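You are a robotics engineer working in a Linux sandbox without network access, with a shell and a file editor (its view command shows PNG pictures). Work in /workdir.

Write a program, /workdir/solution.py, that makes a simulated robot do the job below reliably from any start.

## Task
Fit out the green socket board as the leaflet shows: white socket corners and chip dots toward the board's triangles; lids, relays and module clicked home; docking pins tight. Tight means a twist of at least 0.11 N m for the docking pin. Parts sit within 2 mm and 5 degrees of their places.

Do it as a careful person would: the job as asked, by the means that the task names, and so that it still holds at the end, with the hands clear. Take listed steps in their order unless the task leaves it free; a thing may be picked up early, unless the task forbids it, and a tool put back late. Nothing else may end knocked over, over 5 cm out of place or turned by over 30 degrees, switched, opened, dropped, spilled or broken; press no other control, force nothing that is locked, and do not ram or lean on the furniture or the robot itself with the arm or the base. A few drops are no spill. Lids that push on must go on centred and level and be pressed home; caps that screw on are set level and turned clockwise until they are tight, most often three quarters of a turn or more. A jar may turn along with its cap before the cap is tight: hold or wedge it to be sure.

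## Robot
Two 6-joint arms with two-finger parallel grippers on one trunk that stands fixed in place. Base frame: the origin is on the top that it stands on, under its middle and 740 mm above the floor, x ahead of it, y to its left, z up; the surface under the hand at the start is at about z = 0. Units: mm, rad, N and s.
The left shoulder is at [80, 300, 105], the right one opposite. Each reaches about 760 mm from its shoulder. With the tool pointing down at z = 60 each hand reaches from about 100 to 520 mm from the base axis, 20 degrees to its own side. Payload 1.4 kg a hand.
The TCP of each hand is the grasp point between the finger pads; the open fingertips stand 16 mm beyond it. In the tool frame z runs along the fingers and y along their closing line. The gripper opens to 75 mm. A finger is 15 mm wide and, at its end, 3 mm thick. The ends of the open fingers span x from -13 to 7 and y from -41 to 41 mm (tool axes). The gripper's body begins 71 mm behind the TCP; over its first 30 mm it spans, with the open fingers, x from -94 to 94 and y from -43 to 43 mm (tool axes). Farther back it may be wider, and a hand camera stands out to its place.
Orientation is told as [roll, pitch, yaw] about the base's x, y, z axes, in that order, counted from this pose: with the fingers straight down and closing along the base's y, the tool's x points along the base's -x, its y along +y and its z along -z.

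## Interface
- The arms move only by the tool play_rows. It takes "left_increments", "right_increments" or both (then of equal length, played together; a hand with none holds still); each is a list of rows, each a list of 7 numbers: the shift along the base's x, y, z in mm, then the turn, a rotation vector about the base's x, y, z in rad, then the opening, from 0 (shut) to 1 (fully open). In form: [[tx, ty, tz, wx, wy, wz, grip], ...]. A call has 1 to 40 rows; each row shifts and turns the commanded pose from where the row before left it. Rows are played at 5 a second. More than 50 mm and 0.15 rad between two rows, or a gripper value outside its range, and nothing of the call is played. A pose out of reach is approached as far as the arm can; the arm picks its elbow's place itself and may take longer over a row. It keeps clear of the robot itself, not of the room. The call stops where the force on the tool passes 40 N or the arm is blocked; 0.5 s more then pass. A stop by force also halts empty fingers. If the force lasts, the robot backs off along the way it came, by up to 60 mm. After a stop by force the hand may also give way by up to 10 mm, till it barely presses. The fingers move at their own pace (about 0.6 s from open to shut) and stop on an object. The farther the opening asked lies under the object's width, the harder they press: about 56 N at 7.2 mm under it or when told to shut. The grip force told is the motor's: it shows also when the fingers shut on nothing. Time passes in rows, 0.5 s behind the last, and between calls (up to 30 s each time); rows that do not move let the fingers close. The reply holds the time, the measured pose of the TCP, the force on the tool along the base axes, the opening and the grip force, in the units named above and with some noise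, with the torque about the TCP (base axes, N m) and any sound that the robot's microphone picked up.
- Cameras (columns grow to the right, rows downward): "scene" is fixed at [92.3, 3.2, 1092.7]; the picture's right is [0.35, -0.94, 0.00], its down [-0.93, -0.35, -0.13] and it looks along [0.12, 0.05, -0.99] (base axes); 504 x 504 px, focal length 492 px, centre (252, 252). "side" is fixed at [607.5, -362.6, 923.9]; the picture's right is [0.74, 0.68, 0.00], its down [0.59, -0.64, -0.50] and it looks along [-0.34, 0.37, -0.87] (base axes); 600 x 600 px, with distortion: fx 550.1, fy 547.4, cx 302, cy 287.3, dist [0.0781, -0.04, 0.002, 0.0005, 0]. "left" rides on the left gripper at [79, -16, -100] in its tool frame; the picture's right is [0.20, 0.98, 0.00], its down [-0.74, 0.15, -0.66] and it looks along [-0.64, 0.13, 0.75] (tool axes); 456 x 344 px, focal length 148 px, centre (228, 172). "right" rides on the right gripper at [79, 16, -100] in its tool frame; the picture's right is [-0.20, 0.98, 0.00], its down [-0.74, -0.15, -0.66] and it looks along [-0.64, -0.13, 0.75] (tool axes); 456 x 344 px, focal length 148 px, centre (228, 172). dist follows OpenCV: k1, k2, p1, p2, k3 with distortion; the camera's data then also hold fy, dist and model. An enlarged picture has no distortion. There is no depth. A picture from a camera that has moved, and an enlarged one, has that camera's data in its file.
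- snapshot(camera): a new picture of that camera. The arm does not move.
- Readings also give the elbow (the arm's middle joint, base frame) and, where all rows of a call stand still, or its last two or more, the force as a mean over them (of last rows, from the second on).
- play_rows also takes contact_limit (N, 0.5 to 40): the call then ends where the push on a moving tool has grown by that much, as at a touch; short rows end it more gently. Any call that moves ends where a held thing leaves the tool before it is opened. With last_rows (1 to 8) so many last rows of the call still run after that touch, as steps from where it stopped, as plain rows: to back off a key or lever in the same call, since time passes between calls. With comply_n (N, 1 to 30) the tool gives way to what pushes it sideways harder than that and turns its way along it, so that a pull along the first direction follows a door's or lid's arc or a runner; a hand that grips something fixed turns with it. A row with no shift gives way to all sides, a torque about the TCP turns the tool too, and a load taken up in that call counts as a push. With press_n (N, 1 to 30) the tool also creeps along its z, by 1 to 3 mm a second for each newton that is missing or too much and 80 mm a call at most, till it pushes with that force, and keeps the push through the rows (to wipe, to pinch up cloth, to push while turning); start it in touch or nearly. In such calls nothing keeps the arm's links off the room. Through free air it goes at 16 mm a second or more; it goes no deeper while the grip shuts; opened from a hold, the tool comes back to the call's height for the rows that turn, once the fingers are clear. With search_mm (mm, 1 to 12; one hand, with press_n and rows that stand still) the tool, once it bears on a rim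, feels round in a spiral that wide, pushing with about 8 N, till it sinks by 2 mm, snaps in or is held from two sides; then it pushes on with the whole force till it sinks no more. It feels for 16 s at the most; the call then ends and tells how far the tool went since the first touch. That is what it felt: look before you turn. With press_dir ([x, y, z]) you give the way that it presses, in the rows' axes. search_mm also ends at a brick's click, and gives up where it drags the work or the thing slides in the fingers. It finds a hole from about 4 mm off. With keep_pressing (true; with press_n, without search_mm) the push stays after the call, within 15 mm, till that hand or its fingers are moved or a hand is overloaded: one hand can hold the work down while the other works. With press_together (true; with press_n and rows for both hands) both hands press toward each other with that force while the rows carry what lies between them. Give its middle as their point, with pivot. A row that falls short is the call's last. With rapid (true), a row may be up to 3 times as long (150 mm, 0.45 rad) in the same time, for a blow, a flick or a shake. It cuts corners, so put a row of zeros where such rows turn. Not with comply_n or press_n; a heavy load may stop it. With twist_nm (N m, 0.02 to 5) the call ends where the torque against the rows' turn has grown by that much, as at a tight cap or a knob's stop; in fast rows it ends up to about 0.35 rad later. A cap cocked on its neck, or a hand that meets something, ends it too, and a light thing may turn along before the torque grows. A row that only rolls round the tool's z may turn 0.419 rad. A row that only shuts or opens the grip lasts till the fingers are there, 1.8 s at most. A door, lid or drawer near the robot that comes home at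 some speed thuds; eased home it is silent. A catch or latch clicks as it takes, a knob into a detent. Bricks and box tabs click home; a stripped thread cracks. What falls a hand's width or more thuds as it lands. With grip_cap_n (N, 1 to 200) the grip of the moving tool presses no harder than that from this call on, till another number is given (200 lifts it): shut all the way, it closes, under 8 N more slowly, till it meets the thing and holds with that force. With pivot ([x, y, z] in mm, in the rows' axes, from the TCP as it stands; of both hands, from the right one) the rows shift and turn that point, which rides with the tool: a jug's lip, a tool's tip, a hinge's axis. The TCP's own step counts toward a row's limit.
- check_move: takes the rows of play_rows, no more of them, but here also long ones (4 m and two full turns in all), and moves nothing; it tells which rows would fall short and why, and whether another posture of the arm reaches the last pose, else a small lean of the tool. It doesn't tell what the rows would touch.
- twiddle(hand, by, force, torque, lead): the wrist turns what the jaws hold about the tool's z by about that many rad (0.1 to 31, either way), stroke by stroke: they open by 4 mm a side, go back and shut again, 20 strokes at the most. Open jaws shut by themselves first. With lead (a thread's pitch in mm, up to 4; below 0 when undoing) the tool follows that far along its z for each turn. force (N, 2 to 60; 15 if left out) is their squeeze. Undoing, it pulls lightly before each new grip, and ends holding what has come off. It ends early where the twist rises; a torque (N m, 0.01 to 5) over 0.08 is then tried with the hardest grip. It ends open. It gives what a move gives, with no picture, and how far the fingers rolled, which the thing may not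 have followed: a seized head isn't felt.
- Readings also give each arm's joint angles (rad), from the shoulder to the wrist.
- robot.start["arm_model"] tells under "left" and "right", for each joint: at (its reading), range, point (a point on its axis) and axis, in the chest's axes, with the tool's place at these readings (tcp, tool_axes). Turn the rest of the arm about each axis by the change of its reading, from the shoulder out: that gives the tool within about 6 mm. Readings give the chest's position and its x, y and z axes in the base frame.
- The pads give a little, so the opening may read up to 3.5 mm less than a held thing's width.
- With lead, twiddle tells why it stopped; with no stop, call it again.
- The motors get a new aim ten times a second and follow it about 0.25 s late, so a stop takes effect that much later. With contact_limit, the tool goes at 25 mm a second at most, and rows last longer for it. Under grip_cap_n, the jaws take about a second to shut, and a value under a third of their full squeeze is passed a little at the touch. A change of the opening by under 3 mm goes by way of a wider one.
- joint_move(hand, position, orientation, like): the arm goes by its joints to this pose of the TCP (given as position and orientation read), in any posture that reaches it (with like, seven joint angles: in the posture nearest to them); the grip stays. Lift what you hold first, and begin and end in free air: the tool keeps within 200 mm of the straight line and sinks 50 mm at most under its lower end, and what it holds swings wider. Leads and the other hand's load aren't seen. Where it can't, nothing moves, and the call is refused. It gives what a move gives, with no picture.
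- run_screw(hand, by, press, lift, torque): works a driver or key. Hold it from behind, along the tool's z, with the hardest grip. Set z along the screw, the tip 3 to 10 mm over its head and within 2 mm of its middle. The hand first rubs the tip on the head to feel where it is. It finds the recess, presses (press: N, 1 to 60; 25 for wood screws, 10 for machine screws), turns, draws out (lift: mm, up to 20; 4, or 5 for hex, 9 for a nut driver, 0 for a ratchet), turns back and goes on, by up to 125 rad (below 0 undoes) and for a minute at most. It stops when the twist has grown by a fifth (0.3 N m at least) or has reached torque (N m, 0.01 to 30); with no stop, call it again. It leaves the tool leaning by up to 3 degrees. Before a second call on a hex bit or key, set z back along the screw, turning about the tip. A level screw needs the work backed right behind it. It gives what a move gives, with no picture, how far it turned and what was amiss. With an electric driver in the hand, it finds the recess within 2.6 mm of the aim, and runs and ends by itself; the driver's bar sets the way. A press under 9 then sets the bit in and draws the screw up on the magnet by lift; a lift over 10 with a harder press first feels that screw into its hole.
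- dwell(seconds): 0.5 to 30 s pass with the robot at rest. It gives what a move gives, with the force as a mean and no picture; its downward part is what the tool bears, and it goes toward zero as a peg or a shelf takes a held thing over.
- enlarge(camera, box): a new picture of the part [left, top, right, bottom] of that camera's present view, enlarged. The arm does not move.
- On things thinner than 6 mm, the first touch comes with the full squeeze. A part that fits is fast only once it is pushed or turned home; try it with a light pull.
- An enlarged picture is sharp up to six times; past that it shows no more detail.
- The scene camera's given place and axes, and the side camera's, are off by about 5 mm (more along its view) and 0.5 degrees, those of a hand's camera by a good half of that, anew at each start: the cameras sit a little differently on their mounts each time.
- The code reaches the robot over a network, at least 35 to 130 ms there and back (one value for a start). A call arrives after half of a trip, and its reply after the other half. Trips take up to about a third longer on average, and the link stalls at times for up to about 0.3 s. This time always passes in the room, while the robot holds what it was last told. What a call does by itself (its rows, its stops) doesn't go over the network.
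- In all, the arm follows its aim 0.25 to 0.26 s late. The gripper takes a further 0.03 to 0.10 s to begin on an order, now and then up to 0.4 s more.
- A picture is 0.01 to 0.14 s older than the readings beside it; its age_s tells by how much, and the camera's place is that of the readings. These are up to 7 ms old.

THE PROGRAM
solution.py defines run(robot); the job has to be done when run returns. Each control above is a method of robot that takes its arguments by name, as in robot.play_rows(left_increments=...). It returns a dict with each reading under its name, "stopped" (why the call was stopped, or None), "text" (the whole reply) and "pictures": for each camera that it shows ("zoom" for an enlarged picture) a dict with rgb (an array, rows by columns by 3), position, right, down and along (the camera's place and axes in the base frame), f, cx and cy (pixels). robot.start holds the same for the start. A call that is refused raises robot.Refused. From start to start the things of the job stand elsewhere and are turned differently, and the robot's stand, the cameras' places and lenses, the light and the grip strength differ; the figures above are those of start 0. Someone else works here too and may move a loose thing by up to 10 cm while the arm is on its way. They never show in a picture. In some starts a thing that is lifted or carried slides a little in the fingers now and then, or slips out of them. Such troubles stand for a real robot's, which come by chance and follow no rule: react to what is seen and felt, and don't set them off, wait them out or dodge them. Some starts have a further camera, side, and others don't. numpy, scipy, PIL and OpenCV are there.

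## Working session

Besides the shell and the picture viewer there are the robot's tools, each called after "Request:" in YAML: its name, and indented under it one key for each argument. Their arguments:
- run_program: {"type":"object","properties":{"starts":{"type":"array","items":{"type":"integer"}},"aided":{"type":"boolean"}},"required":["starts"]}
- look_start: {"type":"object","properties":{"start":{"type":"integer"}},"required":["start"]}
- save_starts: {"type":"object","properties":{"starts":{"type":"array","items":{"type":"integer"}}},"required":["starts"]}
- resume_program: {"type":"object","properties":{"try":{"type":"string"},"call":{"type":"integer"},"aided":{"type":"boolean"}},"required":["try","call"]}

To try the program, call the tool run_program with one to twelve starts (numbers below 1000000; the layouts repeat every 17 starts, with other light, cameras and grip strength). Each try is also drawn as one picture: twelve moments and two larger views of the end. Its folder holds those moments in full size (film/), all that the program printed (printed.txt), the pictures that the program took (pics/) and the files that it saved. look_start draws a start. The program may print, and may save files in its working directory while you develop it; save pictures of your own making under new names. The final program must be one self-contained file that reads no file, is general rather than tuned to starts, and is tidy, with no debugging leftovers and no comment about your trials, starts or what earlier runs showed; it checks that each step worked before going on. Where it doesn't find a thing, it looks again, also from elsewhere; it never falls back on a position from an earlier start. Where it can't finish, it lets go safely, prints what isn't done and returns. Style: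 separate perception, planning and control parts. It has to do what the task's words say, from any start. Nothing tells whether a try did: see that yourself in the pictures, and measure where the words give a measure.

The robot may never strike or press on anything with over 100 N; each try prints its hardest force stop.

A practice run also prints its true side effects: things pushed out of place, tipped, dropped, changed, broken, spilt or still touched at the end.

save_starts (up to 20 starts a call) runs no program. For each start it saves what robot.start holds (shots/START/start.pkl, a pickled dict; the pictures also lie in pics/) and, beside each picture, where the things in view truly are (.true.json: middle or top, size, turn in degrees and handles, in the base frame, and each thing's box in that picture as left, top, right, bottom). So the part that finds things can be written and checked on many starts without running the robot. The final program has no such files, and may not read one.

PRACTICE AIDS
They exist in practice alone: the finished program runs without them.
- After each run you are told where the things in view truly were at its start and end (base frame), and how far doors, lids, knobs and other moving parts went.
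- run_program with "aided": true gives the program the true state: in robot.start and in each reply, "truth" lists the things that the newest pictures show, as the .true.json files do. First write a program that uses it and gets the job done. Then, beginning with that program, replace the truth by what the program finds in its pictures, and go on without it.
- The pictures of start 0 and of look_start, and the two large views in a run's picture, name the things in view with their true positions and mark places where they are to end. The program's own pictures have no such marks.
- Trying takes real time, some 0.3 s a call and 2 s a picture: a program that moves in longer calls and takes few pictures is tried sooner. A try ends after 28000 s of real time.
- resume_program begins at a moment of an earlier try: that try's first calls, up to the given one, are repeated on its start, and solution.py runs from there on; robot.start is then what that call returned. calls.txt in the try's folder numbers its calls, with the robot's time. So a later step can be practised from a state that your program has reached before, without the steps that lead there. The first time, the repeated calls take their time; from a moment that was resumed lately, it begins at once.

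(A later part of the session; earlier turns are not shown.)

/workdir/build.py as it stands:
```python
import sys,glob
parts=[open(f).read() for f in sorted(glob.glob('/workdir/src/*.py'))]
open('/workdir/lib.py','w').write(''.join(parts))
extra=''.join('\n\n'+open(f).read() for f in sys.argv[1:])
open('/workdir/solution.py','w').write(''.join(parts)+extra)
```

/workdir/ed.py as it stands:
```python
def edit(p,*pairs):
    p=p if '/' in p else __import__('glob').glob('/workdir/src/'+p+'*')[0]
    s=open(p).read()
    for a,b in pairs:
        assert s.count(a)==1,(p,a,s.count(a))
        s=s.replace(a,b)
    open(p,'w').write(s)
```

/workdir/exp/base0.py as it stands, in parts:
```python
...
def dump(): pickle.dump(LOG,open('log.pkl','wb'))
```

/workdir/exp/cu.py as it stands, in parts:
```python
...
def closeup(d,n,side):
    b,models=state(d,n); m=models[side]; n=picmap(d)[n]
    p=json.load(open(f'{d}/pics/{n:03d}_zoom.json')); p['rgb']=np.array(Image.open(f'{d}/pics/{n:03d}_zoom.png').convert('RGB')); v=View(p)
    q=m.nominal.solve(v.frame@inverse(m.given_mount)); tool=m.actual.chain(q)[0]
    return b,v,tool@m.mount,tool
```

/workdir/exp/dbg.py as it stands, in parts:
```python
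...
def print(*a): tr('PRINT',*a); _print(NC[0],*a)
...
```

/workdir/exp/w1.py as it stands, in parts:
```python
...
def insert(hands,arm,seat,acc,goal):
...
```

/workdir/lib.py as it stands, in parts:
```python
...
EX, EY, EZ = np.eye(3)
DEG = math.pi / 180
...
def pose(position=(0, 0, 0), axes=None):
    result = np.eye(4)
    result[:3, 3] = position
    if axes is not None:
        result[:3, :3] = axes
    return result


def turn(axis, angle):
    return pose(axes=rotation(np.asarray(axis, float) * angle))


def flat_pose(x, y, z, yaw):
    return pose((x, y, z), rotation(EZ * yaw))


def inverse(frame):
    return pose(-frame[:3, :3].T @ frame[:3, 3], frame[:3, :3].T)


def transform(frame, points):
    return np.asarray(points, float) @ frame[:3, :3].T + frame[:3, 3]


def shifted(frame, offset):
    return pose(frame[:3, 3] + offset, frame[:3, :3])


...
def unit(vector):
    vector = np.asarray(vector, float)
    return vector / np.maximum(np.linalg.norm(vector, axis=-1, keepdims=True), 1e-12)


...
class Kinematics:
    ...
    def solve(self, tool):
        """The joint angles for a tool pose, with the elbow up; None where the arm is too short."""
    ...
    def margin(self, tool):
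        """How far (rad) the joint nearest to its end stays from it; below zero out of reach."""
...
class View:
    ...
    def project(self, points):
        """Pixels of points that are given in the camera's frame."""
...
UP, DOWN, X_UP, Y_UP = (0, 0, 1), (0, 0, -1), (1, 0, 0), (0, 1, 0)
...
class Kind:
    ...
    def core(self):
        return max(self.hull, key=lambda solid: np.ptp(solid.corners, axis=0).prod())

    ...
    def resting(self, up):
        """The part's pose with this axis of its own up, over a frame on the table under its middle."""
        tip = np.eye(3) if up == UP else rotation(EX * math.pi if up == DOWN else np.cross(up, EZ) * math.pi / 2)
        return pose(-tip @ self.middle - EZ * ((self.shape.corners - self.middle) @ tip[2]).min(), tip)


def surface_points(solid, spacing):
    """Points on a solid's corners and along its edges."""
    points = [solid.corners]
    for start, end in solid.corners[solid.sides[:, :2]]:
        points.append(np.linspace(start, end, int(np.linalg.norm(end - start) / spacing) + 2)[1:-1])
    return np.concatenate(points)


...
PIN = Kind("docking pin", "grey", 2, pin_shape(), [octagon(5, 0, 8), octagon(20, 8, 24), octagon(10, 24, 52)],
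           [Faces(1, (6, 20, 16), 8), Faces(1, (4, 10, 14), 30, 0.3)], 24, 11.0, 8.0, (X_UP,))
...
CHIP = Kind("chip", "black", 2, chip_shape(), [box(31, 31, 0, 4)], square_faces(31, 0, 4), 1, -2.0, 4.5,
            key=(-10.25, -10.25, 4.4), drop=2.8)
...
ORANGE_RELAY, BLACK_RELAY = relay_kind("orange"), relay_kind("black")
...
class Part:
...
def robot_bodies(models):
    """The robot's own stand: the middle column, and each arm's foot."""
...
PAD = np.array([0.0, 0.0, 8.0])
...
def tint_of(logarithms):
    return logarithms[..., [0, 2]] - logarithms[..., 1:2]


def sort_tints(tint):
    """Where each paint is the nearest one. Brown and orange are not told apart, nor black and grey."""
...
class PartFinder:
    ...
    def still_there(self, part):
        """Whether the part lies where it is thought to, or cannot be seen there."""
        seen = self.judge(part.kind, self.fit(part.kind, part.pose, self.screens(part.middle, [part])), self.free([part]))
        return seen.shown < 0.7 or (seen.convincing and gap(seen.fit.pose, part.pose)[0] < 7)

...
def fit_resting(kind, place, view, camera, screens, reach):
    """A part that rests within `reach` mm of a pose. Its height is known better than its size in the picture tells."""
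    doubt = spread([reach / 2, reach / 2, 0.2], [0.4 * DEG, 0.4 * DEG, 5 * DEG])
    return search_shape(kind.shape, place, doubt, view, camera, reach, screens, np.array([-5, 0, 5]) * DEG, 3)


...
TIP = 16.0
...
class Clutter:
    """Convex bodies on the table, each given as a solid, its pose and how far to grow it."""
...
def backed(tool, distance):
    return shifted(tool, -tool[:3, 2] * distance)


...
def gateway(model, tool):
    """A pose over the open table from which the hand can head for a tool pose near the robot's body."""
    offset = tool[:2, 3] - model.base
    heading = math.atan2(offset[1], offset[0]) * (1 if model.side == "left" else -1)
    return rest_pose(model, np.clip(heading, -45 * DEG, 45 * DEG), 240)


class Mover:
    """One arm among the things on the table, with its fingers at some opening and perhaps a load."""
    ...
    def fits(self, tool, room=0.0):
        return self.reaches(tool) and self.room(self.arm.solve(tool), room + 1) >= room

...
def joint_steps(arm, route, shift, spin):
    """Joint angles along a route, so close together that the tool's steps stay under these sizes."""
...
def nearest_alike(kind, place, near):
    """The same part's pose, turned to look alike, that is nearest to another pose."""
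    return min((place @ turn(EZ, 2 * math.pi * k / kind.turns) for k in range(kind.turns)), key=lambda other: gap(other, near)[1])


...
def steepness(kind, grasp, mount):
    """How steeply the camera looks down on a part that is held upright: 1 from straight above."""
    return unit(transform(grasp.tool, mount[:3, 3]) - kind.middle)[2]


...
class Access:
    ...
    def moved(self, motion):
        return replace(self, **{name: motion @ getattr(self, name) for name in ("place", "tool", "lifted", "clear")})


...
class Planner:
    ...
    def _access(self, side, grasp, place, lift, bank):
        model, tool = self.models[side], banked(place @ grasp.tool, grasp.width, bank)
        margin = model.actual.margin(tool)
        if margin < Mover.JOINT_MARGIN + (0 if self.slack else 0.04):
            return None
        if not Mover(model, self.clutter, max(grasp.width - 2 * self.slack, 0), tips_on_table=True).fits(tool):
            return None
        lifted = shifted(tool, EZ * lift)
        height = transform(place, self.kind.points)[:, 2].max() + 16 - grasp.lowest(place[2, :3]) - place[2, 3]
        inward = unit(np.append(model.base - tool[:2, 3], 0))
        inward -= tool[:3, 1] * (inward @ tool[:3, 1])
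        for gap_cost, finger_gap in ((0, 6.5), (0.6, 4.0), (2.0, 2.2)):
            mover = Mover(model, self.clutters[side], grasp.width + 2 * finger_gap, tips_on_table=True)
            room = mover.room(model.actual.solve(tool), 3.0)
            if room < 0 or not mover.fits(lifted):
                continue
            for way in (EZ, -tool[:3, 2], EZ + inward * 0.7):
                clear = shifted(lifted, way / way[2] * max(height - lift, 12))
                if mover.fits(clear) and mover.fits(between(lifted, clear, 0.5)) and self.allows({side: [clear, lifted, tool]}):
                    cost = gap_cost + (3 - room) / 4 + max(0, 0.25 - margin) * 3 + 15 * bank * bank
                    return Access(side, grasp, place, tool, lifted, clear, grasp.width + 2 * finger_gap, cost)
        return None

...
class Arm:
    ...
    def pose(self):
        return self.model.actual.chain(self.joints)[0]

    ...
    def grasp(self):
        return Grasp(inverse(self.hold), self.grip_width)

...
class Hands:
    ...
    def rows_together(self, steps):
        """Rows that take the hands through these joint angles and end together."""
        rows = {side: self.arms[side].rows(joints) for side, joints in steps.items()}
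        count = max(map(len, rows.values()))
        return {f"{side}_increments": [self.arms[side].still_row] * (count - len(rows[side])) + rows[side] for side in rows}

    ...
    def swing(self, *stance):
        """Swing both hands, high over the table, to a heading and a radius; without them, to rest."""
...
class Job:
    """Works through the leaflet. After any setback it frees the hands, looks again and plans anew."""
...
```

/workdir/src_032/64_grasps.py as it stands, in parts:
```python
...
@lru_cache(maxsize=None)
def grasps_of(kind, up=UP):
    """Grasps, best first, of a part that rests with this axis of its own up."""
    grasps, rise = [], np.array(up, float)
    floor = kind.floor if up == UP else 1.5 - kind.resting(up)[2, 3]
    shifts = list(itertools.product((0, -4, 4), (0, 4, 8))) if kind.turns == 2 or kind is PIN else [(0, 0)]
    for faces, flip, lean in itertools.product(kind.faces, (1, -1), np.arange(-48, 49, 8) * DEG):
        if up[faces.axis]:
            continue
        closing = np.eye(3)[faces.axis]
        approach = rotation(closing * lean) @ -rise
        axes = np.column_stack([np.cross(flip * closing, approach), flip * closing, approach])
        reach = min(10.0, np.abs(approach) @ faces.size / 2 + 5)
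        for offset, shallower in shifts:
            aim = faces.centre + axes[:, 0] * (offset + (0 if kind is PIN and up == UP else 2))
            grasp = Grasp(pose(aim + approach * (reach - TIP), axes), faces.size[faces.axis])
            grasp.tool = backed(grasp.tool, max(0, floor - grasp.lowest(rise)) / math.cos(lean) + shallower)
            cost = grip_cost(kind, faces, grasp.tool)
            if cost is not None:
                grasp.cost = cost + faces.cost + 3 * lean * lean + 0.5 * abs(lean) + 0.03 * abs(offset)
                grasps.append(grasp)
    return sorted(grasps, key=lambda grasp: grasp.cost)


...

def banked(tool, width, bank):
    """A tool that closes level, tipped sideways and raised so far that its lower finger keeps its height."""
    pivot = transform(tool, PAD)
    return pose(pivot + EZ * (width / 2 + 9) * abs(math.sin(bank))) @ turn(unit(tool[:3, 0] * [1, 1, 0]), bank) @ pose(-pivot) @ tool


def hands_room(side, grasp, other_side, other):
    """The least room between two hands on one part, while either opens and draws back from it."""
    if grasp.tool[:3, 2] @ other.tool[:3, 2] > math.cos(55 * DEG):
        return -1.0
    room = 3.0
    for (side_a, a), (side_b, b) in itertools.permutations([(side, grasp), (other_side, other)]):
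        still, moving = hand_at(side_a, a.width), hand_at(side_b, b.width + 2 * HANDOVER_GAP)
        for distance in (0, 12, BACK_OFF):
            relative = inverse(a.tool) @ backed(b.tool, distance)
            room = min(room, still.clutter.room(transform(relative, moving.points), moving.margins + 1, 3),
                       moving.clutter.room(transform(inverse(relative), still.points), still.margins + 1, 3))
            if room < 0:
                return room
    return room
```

```bash
cd /workdir && cat > exp/black.py <<'EOF'
from exp.cu import *
import re,sys
kind=BLACK_RELAY
for d in sys.argv[1:]:
    L=open(d+'/trace.txt').read().split('\n'); P=None; cnt=0
    for l in L:
        m=re.search(r' pick black relay\[(\S+) (\S+) (\S+)\](.*) Acc\((\w+)',l)
        if m: P=np.array([float(x) for x in m.groups()[:3]]); side=m.group(5)
        if P is not None and 'fit_resting' in l:
            n=int(l.split()[0]); b,v,cam,tool=closeup(d,n,side); cnt+=1
            part=min((p for p in b.parts if p.kind is kind),key=lambda p:np.linalg.norm(p.middle-P),default=None)
            if part is None or np.linalg.norm(part.middle-P)>8: part=Part(kind,pose(P-kind.middle))
            f=fit_resting(kind,part.pose,v,cam,[],10); place=f.pose
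            middle=kind.core.corners.mean(0); pts=transform(inverse(cam)@place,middle+.65*(surface_points(kind.core,4)-middle))
            c=cv2.remap(v.rgb,v.project(pts)[None].astype(np.float32),None,cv2.INTER_LINEAR).max(2)
            if cnt<5: print(d[5:],n,P,'%.2f'%f.support,np.percentile(c,[25,50,75]),'pic',np.percentile(v.rgb.max(2),[50,75]))
            P=None
EOF
./py exp/black.py runs/032_start* runs/030_start* runs/025_start*
```

```text
032_start25 899 [ 220. -194.   16.] 0.54 [34. 39. 41.] pic [138. 158.]
032_start25 979 [ 125. -341.    8.] 0.61 [36.   47.5  59.25] pic [117. 154.]
032_start25 1032 [ 125. -341.    8.] 0.70 [33. 35. 46.] pic [102. 147.]
032_start25 1089 [ 125. -341.    8.] 0.70 [32.75 34.   44.  ] pic [108. 143.]
032_start31 824 [ 247. -422.   16.] 0.58 [32. 33. 35.] pic [122. 136.]
032_start31 870 [454.  60.  16.] 0.58 [32.   36.   42.25] pic [134. 144.]
032_start32 880 [164.  51.  16.] 0.56 [27. 29. 32.] pic [126. 134.]
032_start32 927 [485. -91.  16.] 0.56 [22. 23. 25.] pic [102. 110.]
032_start33 1039 [215. -56.  16.] 0.61 [32. 34. 35.] pic [130. 141.]
032_start33 1083 [ 230. -247.   16.] 0.51 [35. 39. 41.] pic [151. 166.]
032_start38 1012 [ 516. -244.   16.] 0.55 [30. 33. 35.] pic [124. 139.]
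032_start38 1068 [ 198. -303.   16.] 0.64 [27. 29. 31.] pic [125. 150.]
032_start38 1139 [385. -51.  58.] 0.34 [ 89.5   97.   110.25] pic [104. 162.]
032_start38 1143 [364. -64.  58.] 0.53 [ 97.75 111.5  164.5 ] pic [105. 150.]
032_start44 1305 [474.  88.  16.] 0.61 [21.5 30.  33. ] pic [103. 118.]
032_start44 1374 [ 186. -311.   16.] 0.65 [19.   21.   21.25] pic [81. 94.]
032_start45 1511 [ 450. -369.   16.] 0.60 [24. 25. 30.] pic [112. 117.]
032_start45 1566 [ 488. -104.   16.] 0.50 [28. 36. 39.] pic [119. 137.]
030_start18 784 [ 374. -278.   16.] 0.69 [18. 31. 36.] pic [ 94. 109.]
030_start18 829 [ 512. -102.   16.] 0.59 [18.  20.5 22. ] pic [79. 87.]
030_start19 844 [ 124. -130.   16.] 0.56 [27.   30.   34.25] pic [113. 127.]
030_start19 891 [447.  24.  16.] 0.57 [19. 20. 21.] pic [ 98. 103.]
030_start23 846 [ 253. -116.   16.] 0.57 [27.  28.5 30. ] pic [108. 120.]
030_start23 892 [ 385. -349.   16.] 0.57 [26.75 31.   33.  ] pic [120. 131.]
030_start28 989 [ 440. -350.   16.] 0.55 [33. 33. 35.] pic [134. 139.]
030_start28 1041 [479. -85.  16.] 0.14 [148. 155. 156.] pic [141. 154.]
030_start28 1059 [489.  -7.  16.] 0.25 [30. 35. 48.] pic [145. 156.]
030_start29 1049 [ 411. -375.   16.] 0.53 [19.  20.5 22. ] pic [ 99. 108.]
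030_start29 1092 [ 414. -149.   16.] 0.54 [23. 25. 26.] pic [ 94. 104.]
030_start30 843 [252. -44.  16.] 0.64 [34.75 37.   39.  ] pic [144. 156.]
030_start30 894 [ 209. -217.   16.] 0.54 [31. 32. 36.] pic [138. 143.]
025_start34 1023 [ 556. -240.   16.] 0.67 [25.  27.5 34. ] pic [116. 127.]
025_start34 1074 [272. -58.  11.] 0.59 [23.   23.   28.25] pic [110. 123.]
025_start34 1273 [403.  93.  33.] 0.41 [33.   42.5  57.25] pic [ 81. 133.]
025_start34 1301 [400.  87.  33.] 0.34 [27.  40.5 52. ] pic [ 72. 112.]
025_start37 977 [480. 169.  16.] 0.56 [42. 44. 46.] pic [167. 172.]
025_start37 1020 [477.  -6.  16.] 0.54 [35. 41. 45.] pic [142. 162.]
025_start39 13055 [ 477. -166.   16.] 0.62 [25. 27. 29.] pic [102. 113.]
025_start39 13181 [ 187. -280.   16.] 0.55 [22.   22.   29.25] pic [ 97. 112.]
025_start39 13217 [195.  45.  16.] 0.61 [23. 24. 26.] pic [110. 120.]
025_start41 922 [478. -24.  16.] 0.59 [30.75 33.   35.25] pic [114. 130.]
025_start41 972 [ 544. -204.   16.] 0.50 [37.   38.5  40.25] pic [146. 160.]
025_start43 5829 [ 469. -111.   16.] 0.58 [20.75 32.5  39.  ] pic [ 92. 110.]
025_start43 5876 [ 582. -232.   16.] 0.66 [29.  32.5 35. ] pic [ 92. 121.]
```

```bash
cd /workdir && cat > /tmp/e.py <<'EOF'
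import sys; sys.path.insert(0,'/workdir')
from ed import edit
edit('50_',('''    if flat.support > max(0.5, faulty.support - 0.07):''','''    if flat.support > max(0.5, faulty.support - (0.15 if kind is CHIP else 0.07)):'''),
('''    paints = sort_tints(tint_of(np.log(colours + np.float32(4))))
    return (paints[kind.paint] | (paints["green"] & (kind is CHIP))).mean() > 0.3
''','''    paints = sort_tints(tint_of(np.log(colours + np.float32(4))))
    matches = paints[kind.paint]
    if kind is CHIP:
        matches |= paints["green"]
    elif kind.paint == "black":
        matches &= colours.max(2) < 0.75 * np.median(view.rgb.max(2))
    return matches.mean() > 0.3
'''))
edit('38_',('''    mounted: bool = False

''','''    mounted: bool = False
    left_on: "Seat" = None  # the seat on which it was left without being mounted

'''),('''        self.part.mounted, self.part.doubt = False, 2.0
''','''        self.part.mounted, self.part.doubt, self.part.left_on = False, 2.0, self
'''),('''            if part.mounted:
                part.pose = board''','''            if part.mounted or part.left_on:
                part.pose = board'''))
edit('45_',('''        self.light = light - np.median(light[mat]) if mat.any() else light
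''','''        mat = mat if mat.any() else ~mat
        self.light = light - np.median(light[mat])
'''))
edit('74_',('''            if not part.mounted and not finder.still_there(part):''','''            if not part.mounted and not part.left_on and not finder.still_there(part):'''))
edit('66_',('''        self.goal = shifted(bench.board @ seat.place, EZ * self.kind.drop)
''','''        self.goal = shifted(bench.board @ seat.place, EZ * self.kind.drop)
        self.latches = seat.clicks or self.kind is PIN
'''),('''        """The access to the part where it lies, or None. On its seat it is taken the way it was brought."""
        if self.on_seat:
            mounting = self.mounting(side, grasp)
            return mounting and mounting.moved(nearest_alike(self.kind, self.part.pose, self.goal) @ inverse(self.goal))
''','''        """The access to the part where it lies, or None. On its seat it is taken the way it was brought."""
        if self.on_seat:
            mounting, place = self.mounting(side, grasp), nearest_alike(self.kind, self.part.pose, self.goal)
            return mounting and replace(mounting.moved(place @ inverse(self.goal)), mounts=self.latches)
'''),('''        shallow = max(0, 0.55 - steepness(self.kind, grasp, self.models[side].mount))
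        return found and replace(found, mounts=True, cost=found.cost + 30 * shallow * shallow + 2 * shallow)
''','''        steep = steepness(self.kind, grasp, self.models[side].mount)
        shallow, sheer = max(0, 0.55 - steep), max(0, steep - 0.88) * (self.kind.range_error > 0)
        return found and replace(found, mounts=True, cost=found.cost + 30 * shallow * shallow + 2 * shallow + 15 * sheer)
'''))
EOF
python3 /tmp/e.py; cat exp/k5.py; cat runs/033_start8/printed.txt | head -20; grep -n "refused\|choose\|pick\|SETB" runs/032_start46/trace.txt | sed -n '/relay/,$p' | sed -n '20,70p' | cut -c1-160
```

```text
import re
def run(robot):
    job=Job(robot); H=job.hands; H.swing()
    for side,target in (('right',(120.5,-335,6)),('right',(49,-181,18)),('left',(49,-181,18))):
      arm=H.arms[side]; M=arm.model; target=np.array(target,float); out=unit(np.append(target[:2]-M.base,0)); head=math.atan2(out[1],out[0])
      if side=='left': out=np.array([1.,0,0])
      print(side,target,'base',M.base,'radius',np.linalg.norm(target[:2]-M.base).round(),'heading',round(head/DEG))
      for flip,beta in ((0,0),(0,-16),(0,16),(180,0),(90,0),(-90,0)):
       print(' flip',flip,'bank',beta)
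       for psi in (30,0,-30) if flip==0 else (0,):
        row=[]
        for lam in (0,16,32,48,60) if side=='right' else (0,-16,-32,-48):
            R=rotation(EZ*(head+psi*DEG))@rotation(EX*beta*DEG)@rotation(EY*lam*DEG)@rotation(EZ*flip*DEG)@TOOL_DOWN
            xs=np.arange(50,-25,-3.); tools=[pose(target+out*x-R[:,2]*10,R) for x in xs]
            qs=[M.actual.solve(t) if M.actual.margin(t)>0.02 else None for t in tools]
            k=next((i for i,q in enumerate(qs) if q is None),len(qs))
            if k<2: row.append('  ik '); continue
            up=M.actual.solve(shifted(tools[0],EZ*60))
            pre=joint_steps(M.nominal,[arm.joints,M.actual.solve(gateway(M,tools[0])),up if up is not None else qs[0],qs[0]],140.0,0.6)
            r=robot.check_move(**{side+'_increments':arm.rows(pre+qs[1:k])[:40]}); s=r.get(side+' hand would fall short')
            if not s: row.append('%4.0fj'%xs[min(k,41-len(pre))-1]); continue
            first=int(re.search(r'\d+',str(s)).group()); i=first-len(pre)
            row.append('%4.0f '%xs[i-1] if i>0 else ' no  ')
        print('  psi %4d'%psi,*row)
right [ 120.5 -335.     6. ] base [  60. -300.] radius 70.0 heading -30
 flip 0 bank 0
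  psi   30  no    no     32     5   no  
  psi    0  no    no     26   no    no  
  psi  -30   38    29    20    14   no  
 flip 0 bank -16
  psi   30  no    no     44     2   no  
  psi    0  no     29    -1   no    no  
  psi  -30   23    20    17   no    no  
 flip 0 bank 16
  psi   30   41    29    11   no    no  
  psi    0  no    no     23   no    no  
  psi  -30  no    no     35     5   no  
 flip 180 bank 0
  psi    0   ik    ik    ik    ik    ik 
 flip 90 bank 0
  psi    0  no     38    14   no     ik 
 flip -90 bank 0
  psi    0  no     44    29   no     ik 
right [  49. -181.   18.] base [  60. -300.] radius 120.0 heading 95
459: 760   refused {'right': '[48 -183 32]'}
460: 761   refused {'right': '[48 -183 32]'}
461: 762   refused {'right': '[48 -183 32]'}
462: 763   refused {'right': '[49 -183 36]'}
463: 764   refused {'right': '[49 -183 36]'}
464: 765   refused {'right': '[49 -183 36]'}
465: 765  = choose (orange relay[155 -93 16], orange relay in K3, Acc(right w16 gap6 lean1 at[155 -93 0] c0.5))  cpu 6s
466: 765  pick orange relay[155 -93 16] Acc(right w16 gap6 lean1 at[155 -93 0] c0.5)
471: 775  = pick right  
498: 810  choose orange relay tries 12 failed 0
499: 811   refused {'right': '[47 -184 27]'}
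500: 812   refused {'right': '[47 -184 31]'}
501: 813   refused {'right': '[47 -184 31]'}
502: 813  = choose (orange relay[45 -185 16], orange relay in K1, Acc(left w22 gap6 lean24 at[45 -185 0] c1.5))  cpu 4s
503: 813  pick orange relay[45 -185 16] Acc(left w22 gap6 lean24 at[45 -185 0] c1.5)
515: 830   SETBACK the left hand did not get hold of the orange relay
516: 830  SETBACK the left hand did not get hold of the orange relay
521: 844  choose orange relay tries 11 failed 1
522: 845   refused {'right': '[47 -184 27]'}
523: 846   refused {'right': '[47 -184 31]'}
524: 847   refused {'right': '[47 -184 31]'}
525: 847  = choose (orange relay[45 -185 16], orange relay in K1, Acc(left w22 gap6 lean24 at[45 -185 0] c1.7))  cpu 5s
526: 847  pick orange relay[45 -185 16] Acc(left w22 gap6 lean24 at[45 -185 0] c1.7)
539: 864   SETBACK the left hand did not get hold of the orange relay
540: 864  SETBACK the left hand did not get hold of the orange relay
545: 879  choose orange relay tries 10 failed 2
546: 879  = choose (orange relay[45 -185 16], orange relay in K1, Acc(left w16 gap6 lean24 at[45 -185 0] c1.7))  cpu 5s
547: 879  pick orange relay[45 -185 16] Acc(left w16 gap6 lean24 at[45 -185 0] c1.7)
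549: 879   SETBACK the left arm finds no free way
550: 879  SETBACK the left arm finds no free way
554: 890  choose orange relay tries 9 failed 3
555: 891   refused {'right': '[44 -186 28]'}
556: 892   refused {'right': '[44 -186 28]'}
557: 893   refused {'right': '[44 -186 28]'}
558: 894   refused {'right': '[45 -185 32]'}
559: 895   refused {'right': '[45 -185 32]'}
560: 896   refused {'right': '[45 -185 32]'}
561: 897   refused {'right': '[41 -188 28]'}
562: 898   refused {'right': '[41 -188 28]'}
563: 899   refused {'right': '[41 -188 28]'}
564: 900   refused {'right': '[45 -185 28]'}
565: 901   refused {'right': '[45 -185 28]'}
566: 902   refused {'right': '[45 -185 28]'}
567: 903   refused {'right': '[41 -187 32]'}
568: 904   refused {'right': '[41 -187 32]'}
569: 905   refused {'right': '[41 -187 32]'}
570: 906   refused {'right': '[46 -184 32]'}
571: 907   refused {'right': '[48 -183 28]'}
572: 908   refused {'right': '[48 -183 28]'}
573: 909   refused {'right': '[48 -183 28]'}
574: 910   refused {'right': '[42 -187 28]'}
```

```bash
cd /workdir && sed -n '503,516p;526,540p' runs/032_start46/trace.txt | cut -c1-330; sed -n '20,50p' runs/033_start8/printed.txt; grep -n "SETB" runs/032_start46/trace.txt | tail -12 | cut -c1-150
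```

```text
 813  pick orange relay[45 -185 16] Acc(left w22 gap6 lean24 at[45 -185 0] c1.5)
 813   DETOURS
 817     fit_resting 0.58 len 662 [-2.7 -0.9 -0.2][-0.8 -0.0 3.2]
 817     recognise 0.64 len 661 (0, 0, 1)
 820     fit_resting 0.56 len 660 [-0.4 0.2 -0.2][-0.3 0.3 1.0]
 820     recognise 0.53 len 661 (0, 0, 1)
 822     !!  {'left hand out of reach, approached as far as the arm can': "row 1 (row 1: the arm would meet the robot's body; short by 6.0 mm and 0.0 rad)"}
 823     !!  {'left hand out of reach, approached as far as the arm can': "row 6 (row 6: the arm would meet the robot's body; short by 3.0 mm and 0.0 rad)"}
 826     !!  {'left hand out of reach, approached as far as the arm can': "row 1 (row 1: the arm would meet the robot's body; short by 4.0 mm and 0.0 rad)"}
 827     !!  {'left hand out of reach, approached as far as the arm can': "row 1 (row 1: the arm would meet the robot's body; short by 3.0 mm and 0.0 rad)"}
 828     !!  {'left hand out of reach, approached as far as the arm can': "row 2 (row 2: the arm would meet the robot's body; short by 3.0 mm and 0.0 rad)"}
 830     !!  {'left hand out of reach, approached as far as the arm can': "row 1 (row 1: the arm would meet the robot's body; short by 5.0 mm and 0.017 rad)"}
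 830   SETBACK the left hand did not get hold of the orange relay
 830  SETBACK the left hand did not get hold of the orange relay
 847  pick orange relay[45 -185 16] Acc(left w22 gap6 lean24 at[45 -185 0] c1.7)
 847   DETOURS
 851     fit_resting 0.61 len 652 [-4.6 -1.8 -0.2][-0.2 0.3 0.9]
 851     recognise 0.62 len 657 (0, 0, 1)
 854     fit_resting 0.59 len 659 [-1.2 -0.2 -0.2][-0.2 0.2 0.3]
 854     recognise 0.58 len 660 (0, 0, 1)
 857     !!  {'left hand out of reach, approached as far as the arm can': "row 1 (row 1: the arm would meet the robot's body; short by 4.0 mm and 0.017 rad)"}
 858     !!  {'left hand out of reach, approached as far as the arm can': "row 1 (row 1: the arm would meet the robot's body; short by 11.0 mm and 0.052 rad)"}
 859     !!  {'left hand out of reach, approached as far as the arm can': "row 1 (row 1: the arm would meet the robot's body; short by 10.0 mm and 0.052 rad)"}
 860     !!  {'left hand out of reach, approached as far as the arm can': "row 1 (row 1: the arm would meet the robot's body; short by 4.0 mm and 0.017 rad)"}
 861     !!  {'left hand out of reach, approached as far as the arm can': "row 1 (row 1: the arm would meet the robot's body; short by 10.0 mm and 0.052 rad)"}
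 862     !!  {'left hand out of reach, approached as far as the arm can': "row 1 (row 1: the arm would meet the robot's body; short by 11.0 mm and 0.052 rad)"}
 864     !!  {'left hand out of reach, approached as far as the arm can': "row 1 (row 1: the arm would meet the robot's body; short by 6.0 mm and 0.017 rad)"}
 864   SETBACK the left hand did not get hold of the orange relay
 864  SETBACK the left hand did not get hold of the orange relay
right [  49. -181.   18.] base [  60. -300.] radius 120.0 heading 95
 flip 0 bank 0
  psi   30  no    no    no    no     ik 
  psi    0   38   no    no    no     ik 
  psi  -30  no    no    no    no     ik 
 flip 0 bank -16
  psi   30  no    no    no    no     ik 
  psi    0  no    no    no     ik    ik 
  psi  -30  no    no    no    no     ik 
 flip 0 bank 16
  psi   30    2   no    no    no     ik 
  psi    0   41   no    no     ik    ik 
  psi  -30   14     2   no    no     ik 
 flip 180 bank 0
  psi    0   ik    ik    ik    ik    ik 
 flip 90 bank 0
  psi    0   47   no    no     ik    ik 
 flip -90 bank 0
  psi    0   44    32   no     ik    ik 
left [  49. -181.   18.] base [ 60. 300.] radius 481.0 heading -91
 flip 0 bank 0
  psi   30   ik   no    no    no  
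  psi    0   ik   no    no    no  
  psi  -30   ik   no     26    20 
 flip 0 bank -16
  psi   30  no    no    no    no  
  psi    0   ik   no    no    no  
  psi  -30   ik    47    20    14 
 flip 0 bank 16
  psi   30   ik   no    no    no  
  psi    0   ik   no    no    no  
1616:1886  SETBACK the left arm finds no free way
1621:1888  SETBACK the left arm finds no free way
1626:1890  SETBACK the left arm finds no free way
1631:1892  SETBACK the left arm finds no free way
1636:1894  SETBACK the left arm finds no free way
1641:1896  SETBACK the left arm finds no free way
1646:1898  SETBACK the left arm finds no free way
1651:1900  SETBACK the left arm finds no free way
1656:1902  SETBACK the left arm finds no free way
1661:1904  SETBACK the left arm finds no free way
1666:1906  SETBACK the left arm finds no free way
1671:1908  SETBACK the left arm finds no free way
```

```bash
cd /workdir && cat > /tmp/e.py <<'EOF'
import sys; sys.path.insert(0,'/workdir')
from ed import edit
s=open('/workdir/src/64_grasps.py').read()
a=s.index('def banked'); b=s.index('def hands_room')
s=s[:a]+'''def askew(tool, width, skew, bank):
    """A tool that closes level, turned about the vertical and tipped sideways, with the opening that it then needs.

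    It is raised so that its lower finger keeps its height. The part turns to fit the fingers as they shut.
    """
    opening = width / math.cos(skew) / math.cos(bank) + 9 + 20 * abs(math.tan(skew)) + 10 * abs(math.tan(bank))
    pivot = transform(tool, PAD)
    raised = pivot + EZ * (opening / 2 + 3) * abs(math.sin(bank))
    return pose(raised) @ turn(EZ, skew) @ turn(unit(tool[:3, 0] * [1, 1, 0]), bank) @ pose(-pivot) @ tool, opening


'''+s[b:]
open('/workdir/src/64_grasps.py','w').write(s)
edit('64_',('''def grasps_of(kind, up=UP):
    """Grasps, best first, of a part that rests with this axis of its own up."""''','''def grasps_of(kind, up=UP, by_ends=False):
    """Grasps, best first, of a part that rests with this axis of its own up; `by_ends` adds those far off its middle."""'''),
('''    shifts = list(itertools.product((0, -4, 4), (0, 4, 8))) if kind.turns == 2 or kind is PIN else [(0, 0)]
''','''    shifts = list(itertools.product((0, -4, 4), (0, 4, 8))) if kind.turns == 2 or kind is PIN else [(0, 0)]
    shifts = list(itertools.product(range(-20, 21, 5), (0, 6))) if by_ends else shifts
'''))
edit('66_',('''model, tool = self.models[side], banked(place @ grasp.tool, grasp.width, bank)''','''model, tool = self.models[side], place @ grasp.tool'''))
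EOF
python3 /tmp/e.py
cat > exp/k6.py <<'EOF'
import pickle,time,re
def run(robot):
    job=Job(robot); H=job.hands; H.swing(); rng=np.random.default_rng(1); fx=robot_bodies(H.models.values()); out=[]
    K=BLACK_RELAY
    for xy,up,yaw in (((124,-335),Y_UP,0.3),((124,-335),X_UP,1.2),((49,-181),UP,0.5),((49,-181),UP,1.3),((95,-20),UP,0.2),((90,225),UP,0.2)):
        place=flat_pose(*xy,0,yaw)@K.resting(up); t0=time.process_time(); C=[]; cl=Clutter(fx); top=transform(place,K.core.corners)[:,2].max()
        for side,M in H.models.items():
            for g in grasps_of(K,up,True):
                for sk,bk in itertools.product((0,15,-15,30,-30),(0,12,-12,22,-22)):
                    tool,op=askew(place@g.tool,g.width,sk*DEG,bk*DEG)
                    if transform(tool,[[0,g.width/2,TIP],[0,-g.width/2,TIP]])[:,2].max()>top-4.5: continue
                    if M.actual.margin(tool)<0.06: continue
                    C.append((side,g.cost,sk,bk,tool,op))
        n=len(C); k=0; ok=0
        for i in rng.permutation(n):
            side,c,sk,bk,tool,op=C[i]; arm=H.arms[side]; M=arm.model; mv=Mover(M,cl,op,tips_on_table=True)
            if not mv.fits(tool) or not mv.fits(backed(tool,35)): continue
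            arm.opening=op
            route=[arm.joints]+[M.actual.solve(t) for t in (gateway(M,tool),backed(tool,35),tool)]
            steps=joint_steps(M.nominal,route,110.,.45); r=robot.check_move(**H.rows_together({side:steps})); s=r.get(side+' hand would fall short')
            out.append((xy,side,c,sk,bk,tool,op,len(steps),s)); k+=1; ok+=not s
            if k>=130: break
        print(xy,'cands',n,'asked',k,'ok',ok,'cpu',time.process_time()-t0)
    pickle.dump((out,robot.start),open('probe.pkl','wb'))
EOF
python3 build.py exp/k6.py
```

```text
(no output)
```

Request:
run_program:
  starts: [8]

```text
start 8: the program ran to its end; ended at 77 s after 657 calls; force stops 0; side effects: none; picture: runs/034_start8/film.png
truly, at the start (base frame, mm): test socket middle [218.0, -96.0, 8.0], turned -9.0 degrees; set-up chip middle [196.0, -294.0, 23.0], turned -178.0 degrees; heat sink middle [494.0, -215.0, 14.0], turned 156.0 degrees; test socket middle [478.0, 234.0, 8.0], turned 172.0 degrees; set-up chip middle [198.0, -366.0, 23.0], turned -88.0 degrees; heat sink middle [66.0, 76.0, 14.0], turned -22.0 degrees; socket lid middle [418.0, 89.0, 9.0], turned 18.0 degrees; docking pin middle [161.0, -127.0, 26.0], turned -175.0 degrees; socket lid middle [351.0, 203.0, 9.0], turned -93.0 degrees; docking pin middle [475.0, -298.0, 26.0], turned 179.0 degrees; plug-in relay middle [255.0, -200.0, 16.0], turned -12.0 degrees; plug-in relay middle [217.0, -188.0, 16.0], turned -88.0 degrees; plug-in relay middle [491.0, -367.0, 16.0], turned 44.0 degrees; plug-in relay middle [124.0, -335.0, 8.0], turned 93.0 degrees; memory module middle [248.0, -419.0, 6.0], turned -90.0 degrees; thumb nut middle [381.0, 345.0, 17.0], turned -90.0 degrees
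truly, at the end (base frame, mm): test socket middle [218.0, -96.0, 8.0], turned -9.0 degrees; set-up chip middle [196.0, -294.0, 23.0], turned -178.0 degrees; heat sink middle [494.0, -215.0, 14.0], turned 156.0 degrees; test socket middle [478.0, 234.0, 8.0], turned 172.0 degrees; set-up chip middle [198.0, -366.0, 23.0], turned -88.0 degrees; heat sink middle [66.0, 76.0, 14.0], turned -22.0 degrees; socket lid middle [418.0, 89.0, 9.0], turned 18.0 degrees; docking pin middle [161.0, -127.0, 26.0], turned -175.0 degrees; socket lid middle [351.0, 203.0, 9.0], turned -93.0 degrees; docking pin middle [475.0, -298.0, 26.0], turned 179.0 degrees; plug-in relay middle [255.0, -200.0, 16.0], turned -12.0 degrees; plug-in relay middle [217.0, -188.0, 16.0], turned -88.0 degrees; plug-in relay middle [491.0, -367.0, 16.0], turned 44.0 degrees; plug-in relay middle [124.0, -335.0, 8.0], turned 93.0 degrees; memory module middle [248.0, -419.0, 6.0], turned -90.0 degrees; suction cup middle [329.0, 387.0, 21.0], turned -90.0 degrees
(124, -335) cands 2606 asked 82 ok 0 cpu 4.331688609
(124, -335) cands 5840 asked 54 ok 1 cpu 7.144792967999999
(49, -181) cands 9201 asked 130 ok 1 cpu 4.750473897000001
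(49, -181) cands 8925 asked 130 ok 1 cpu 4.520154256999998
(95, -20) cands 12435 asked 130 ok 128 cpu 5.051583939
(90, 225) cands 8857 asked 130 ok 14 cpu 5.458654829
```

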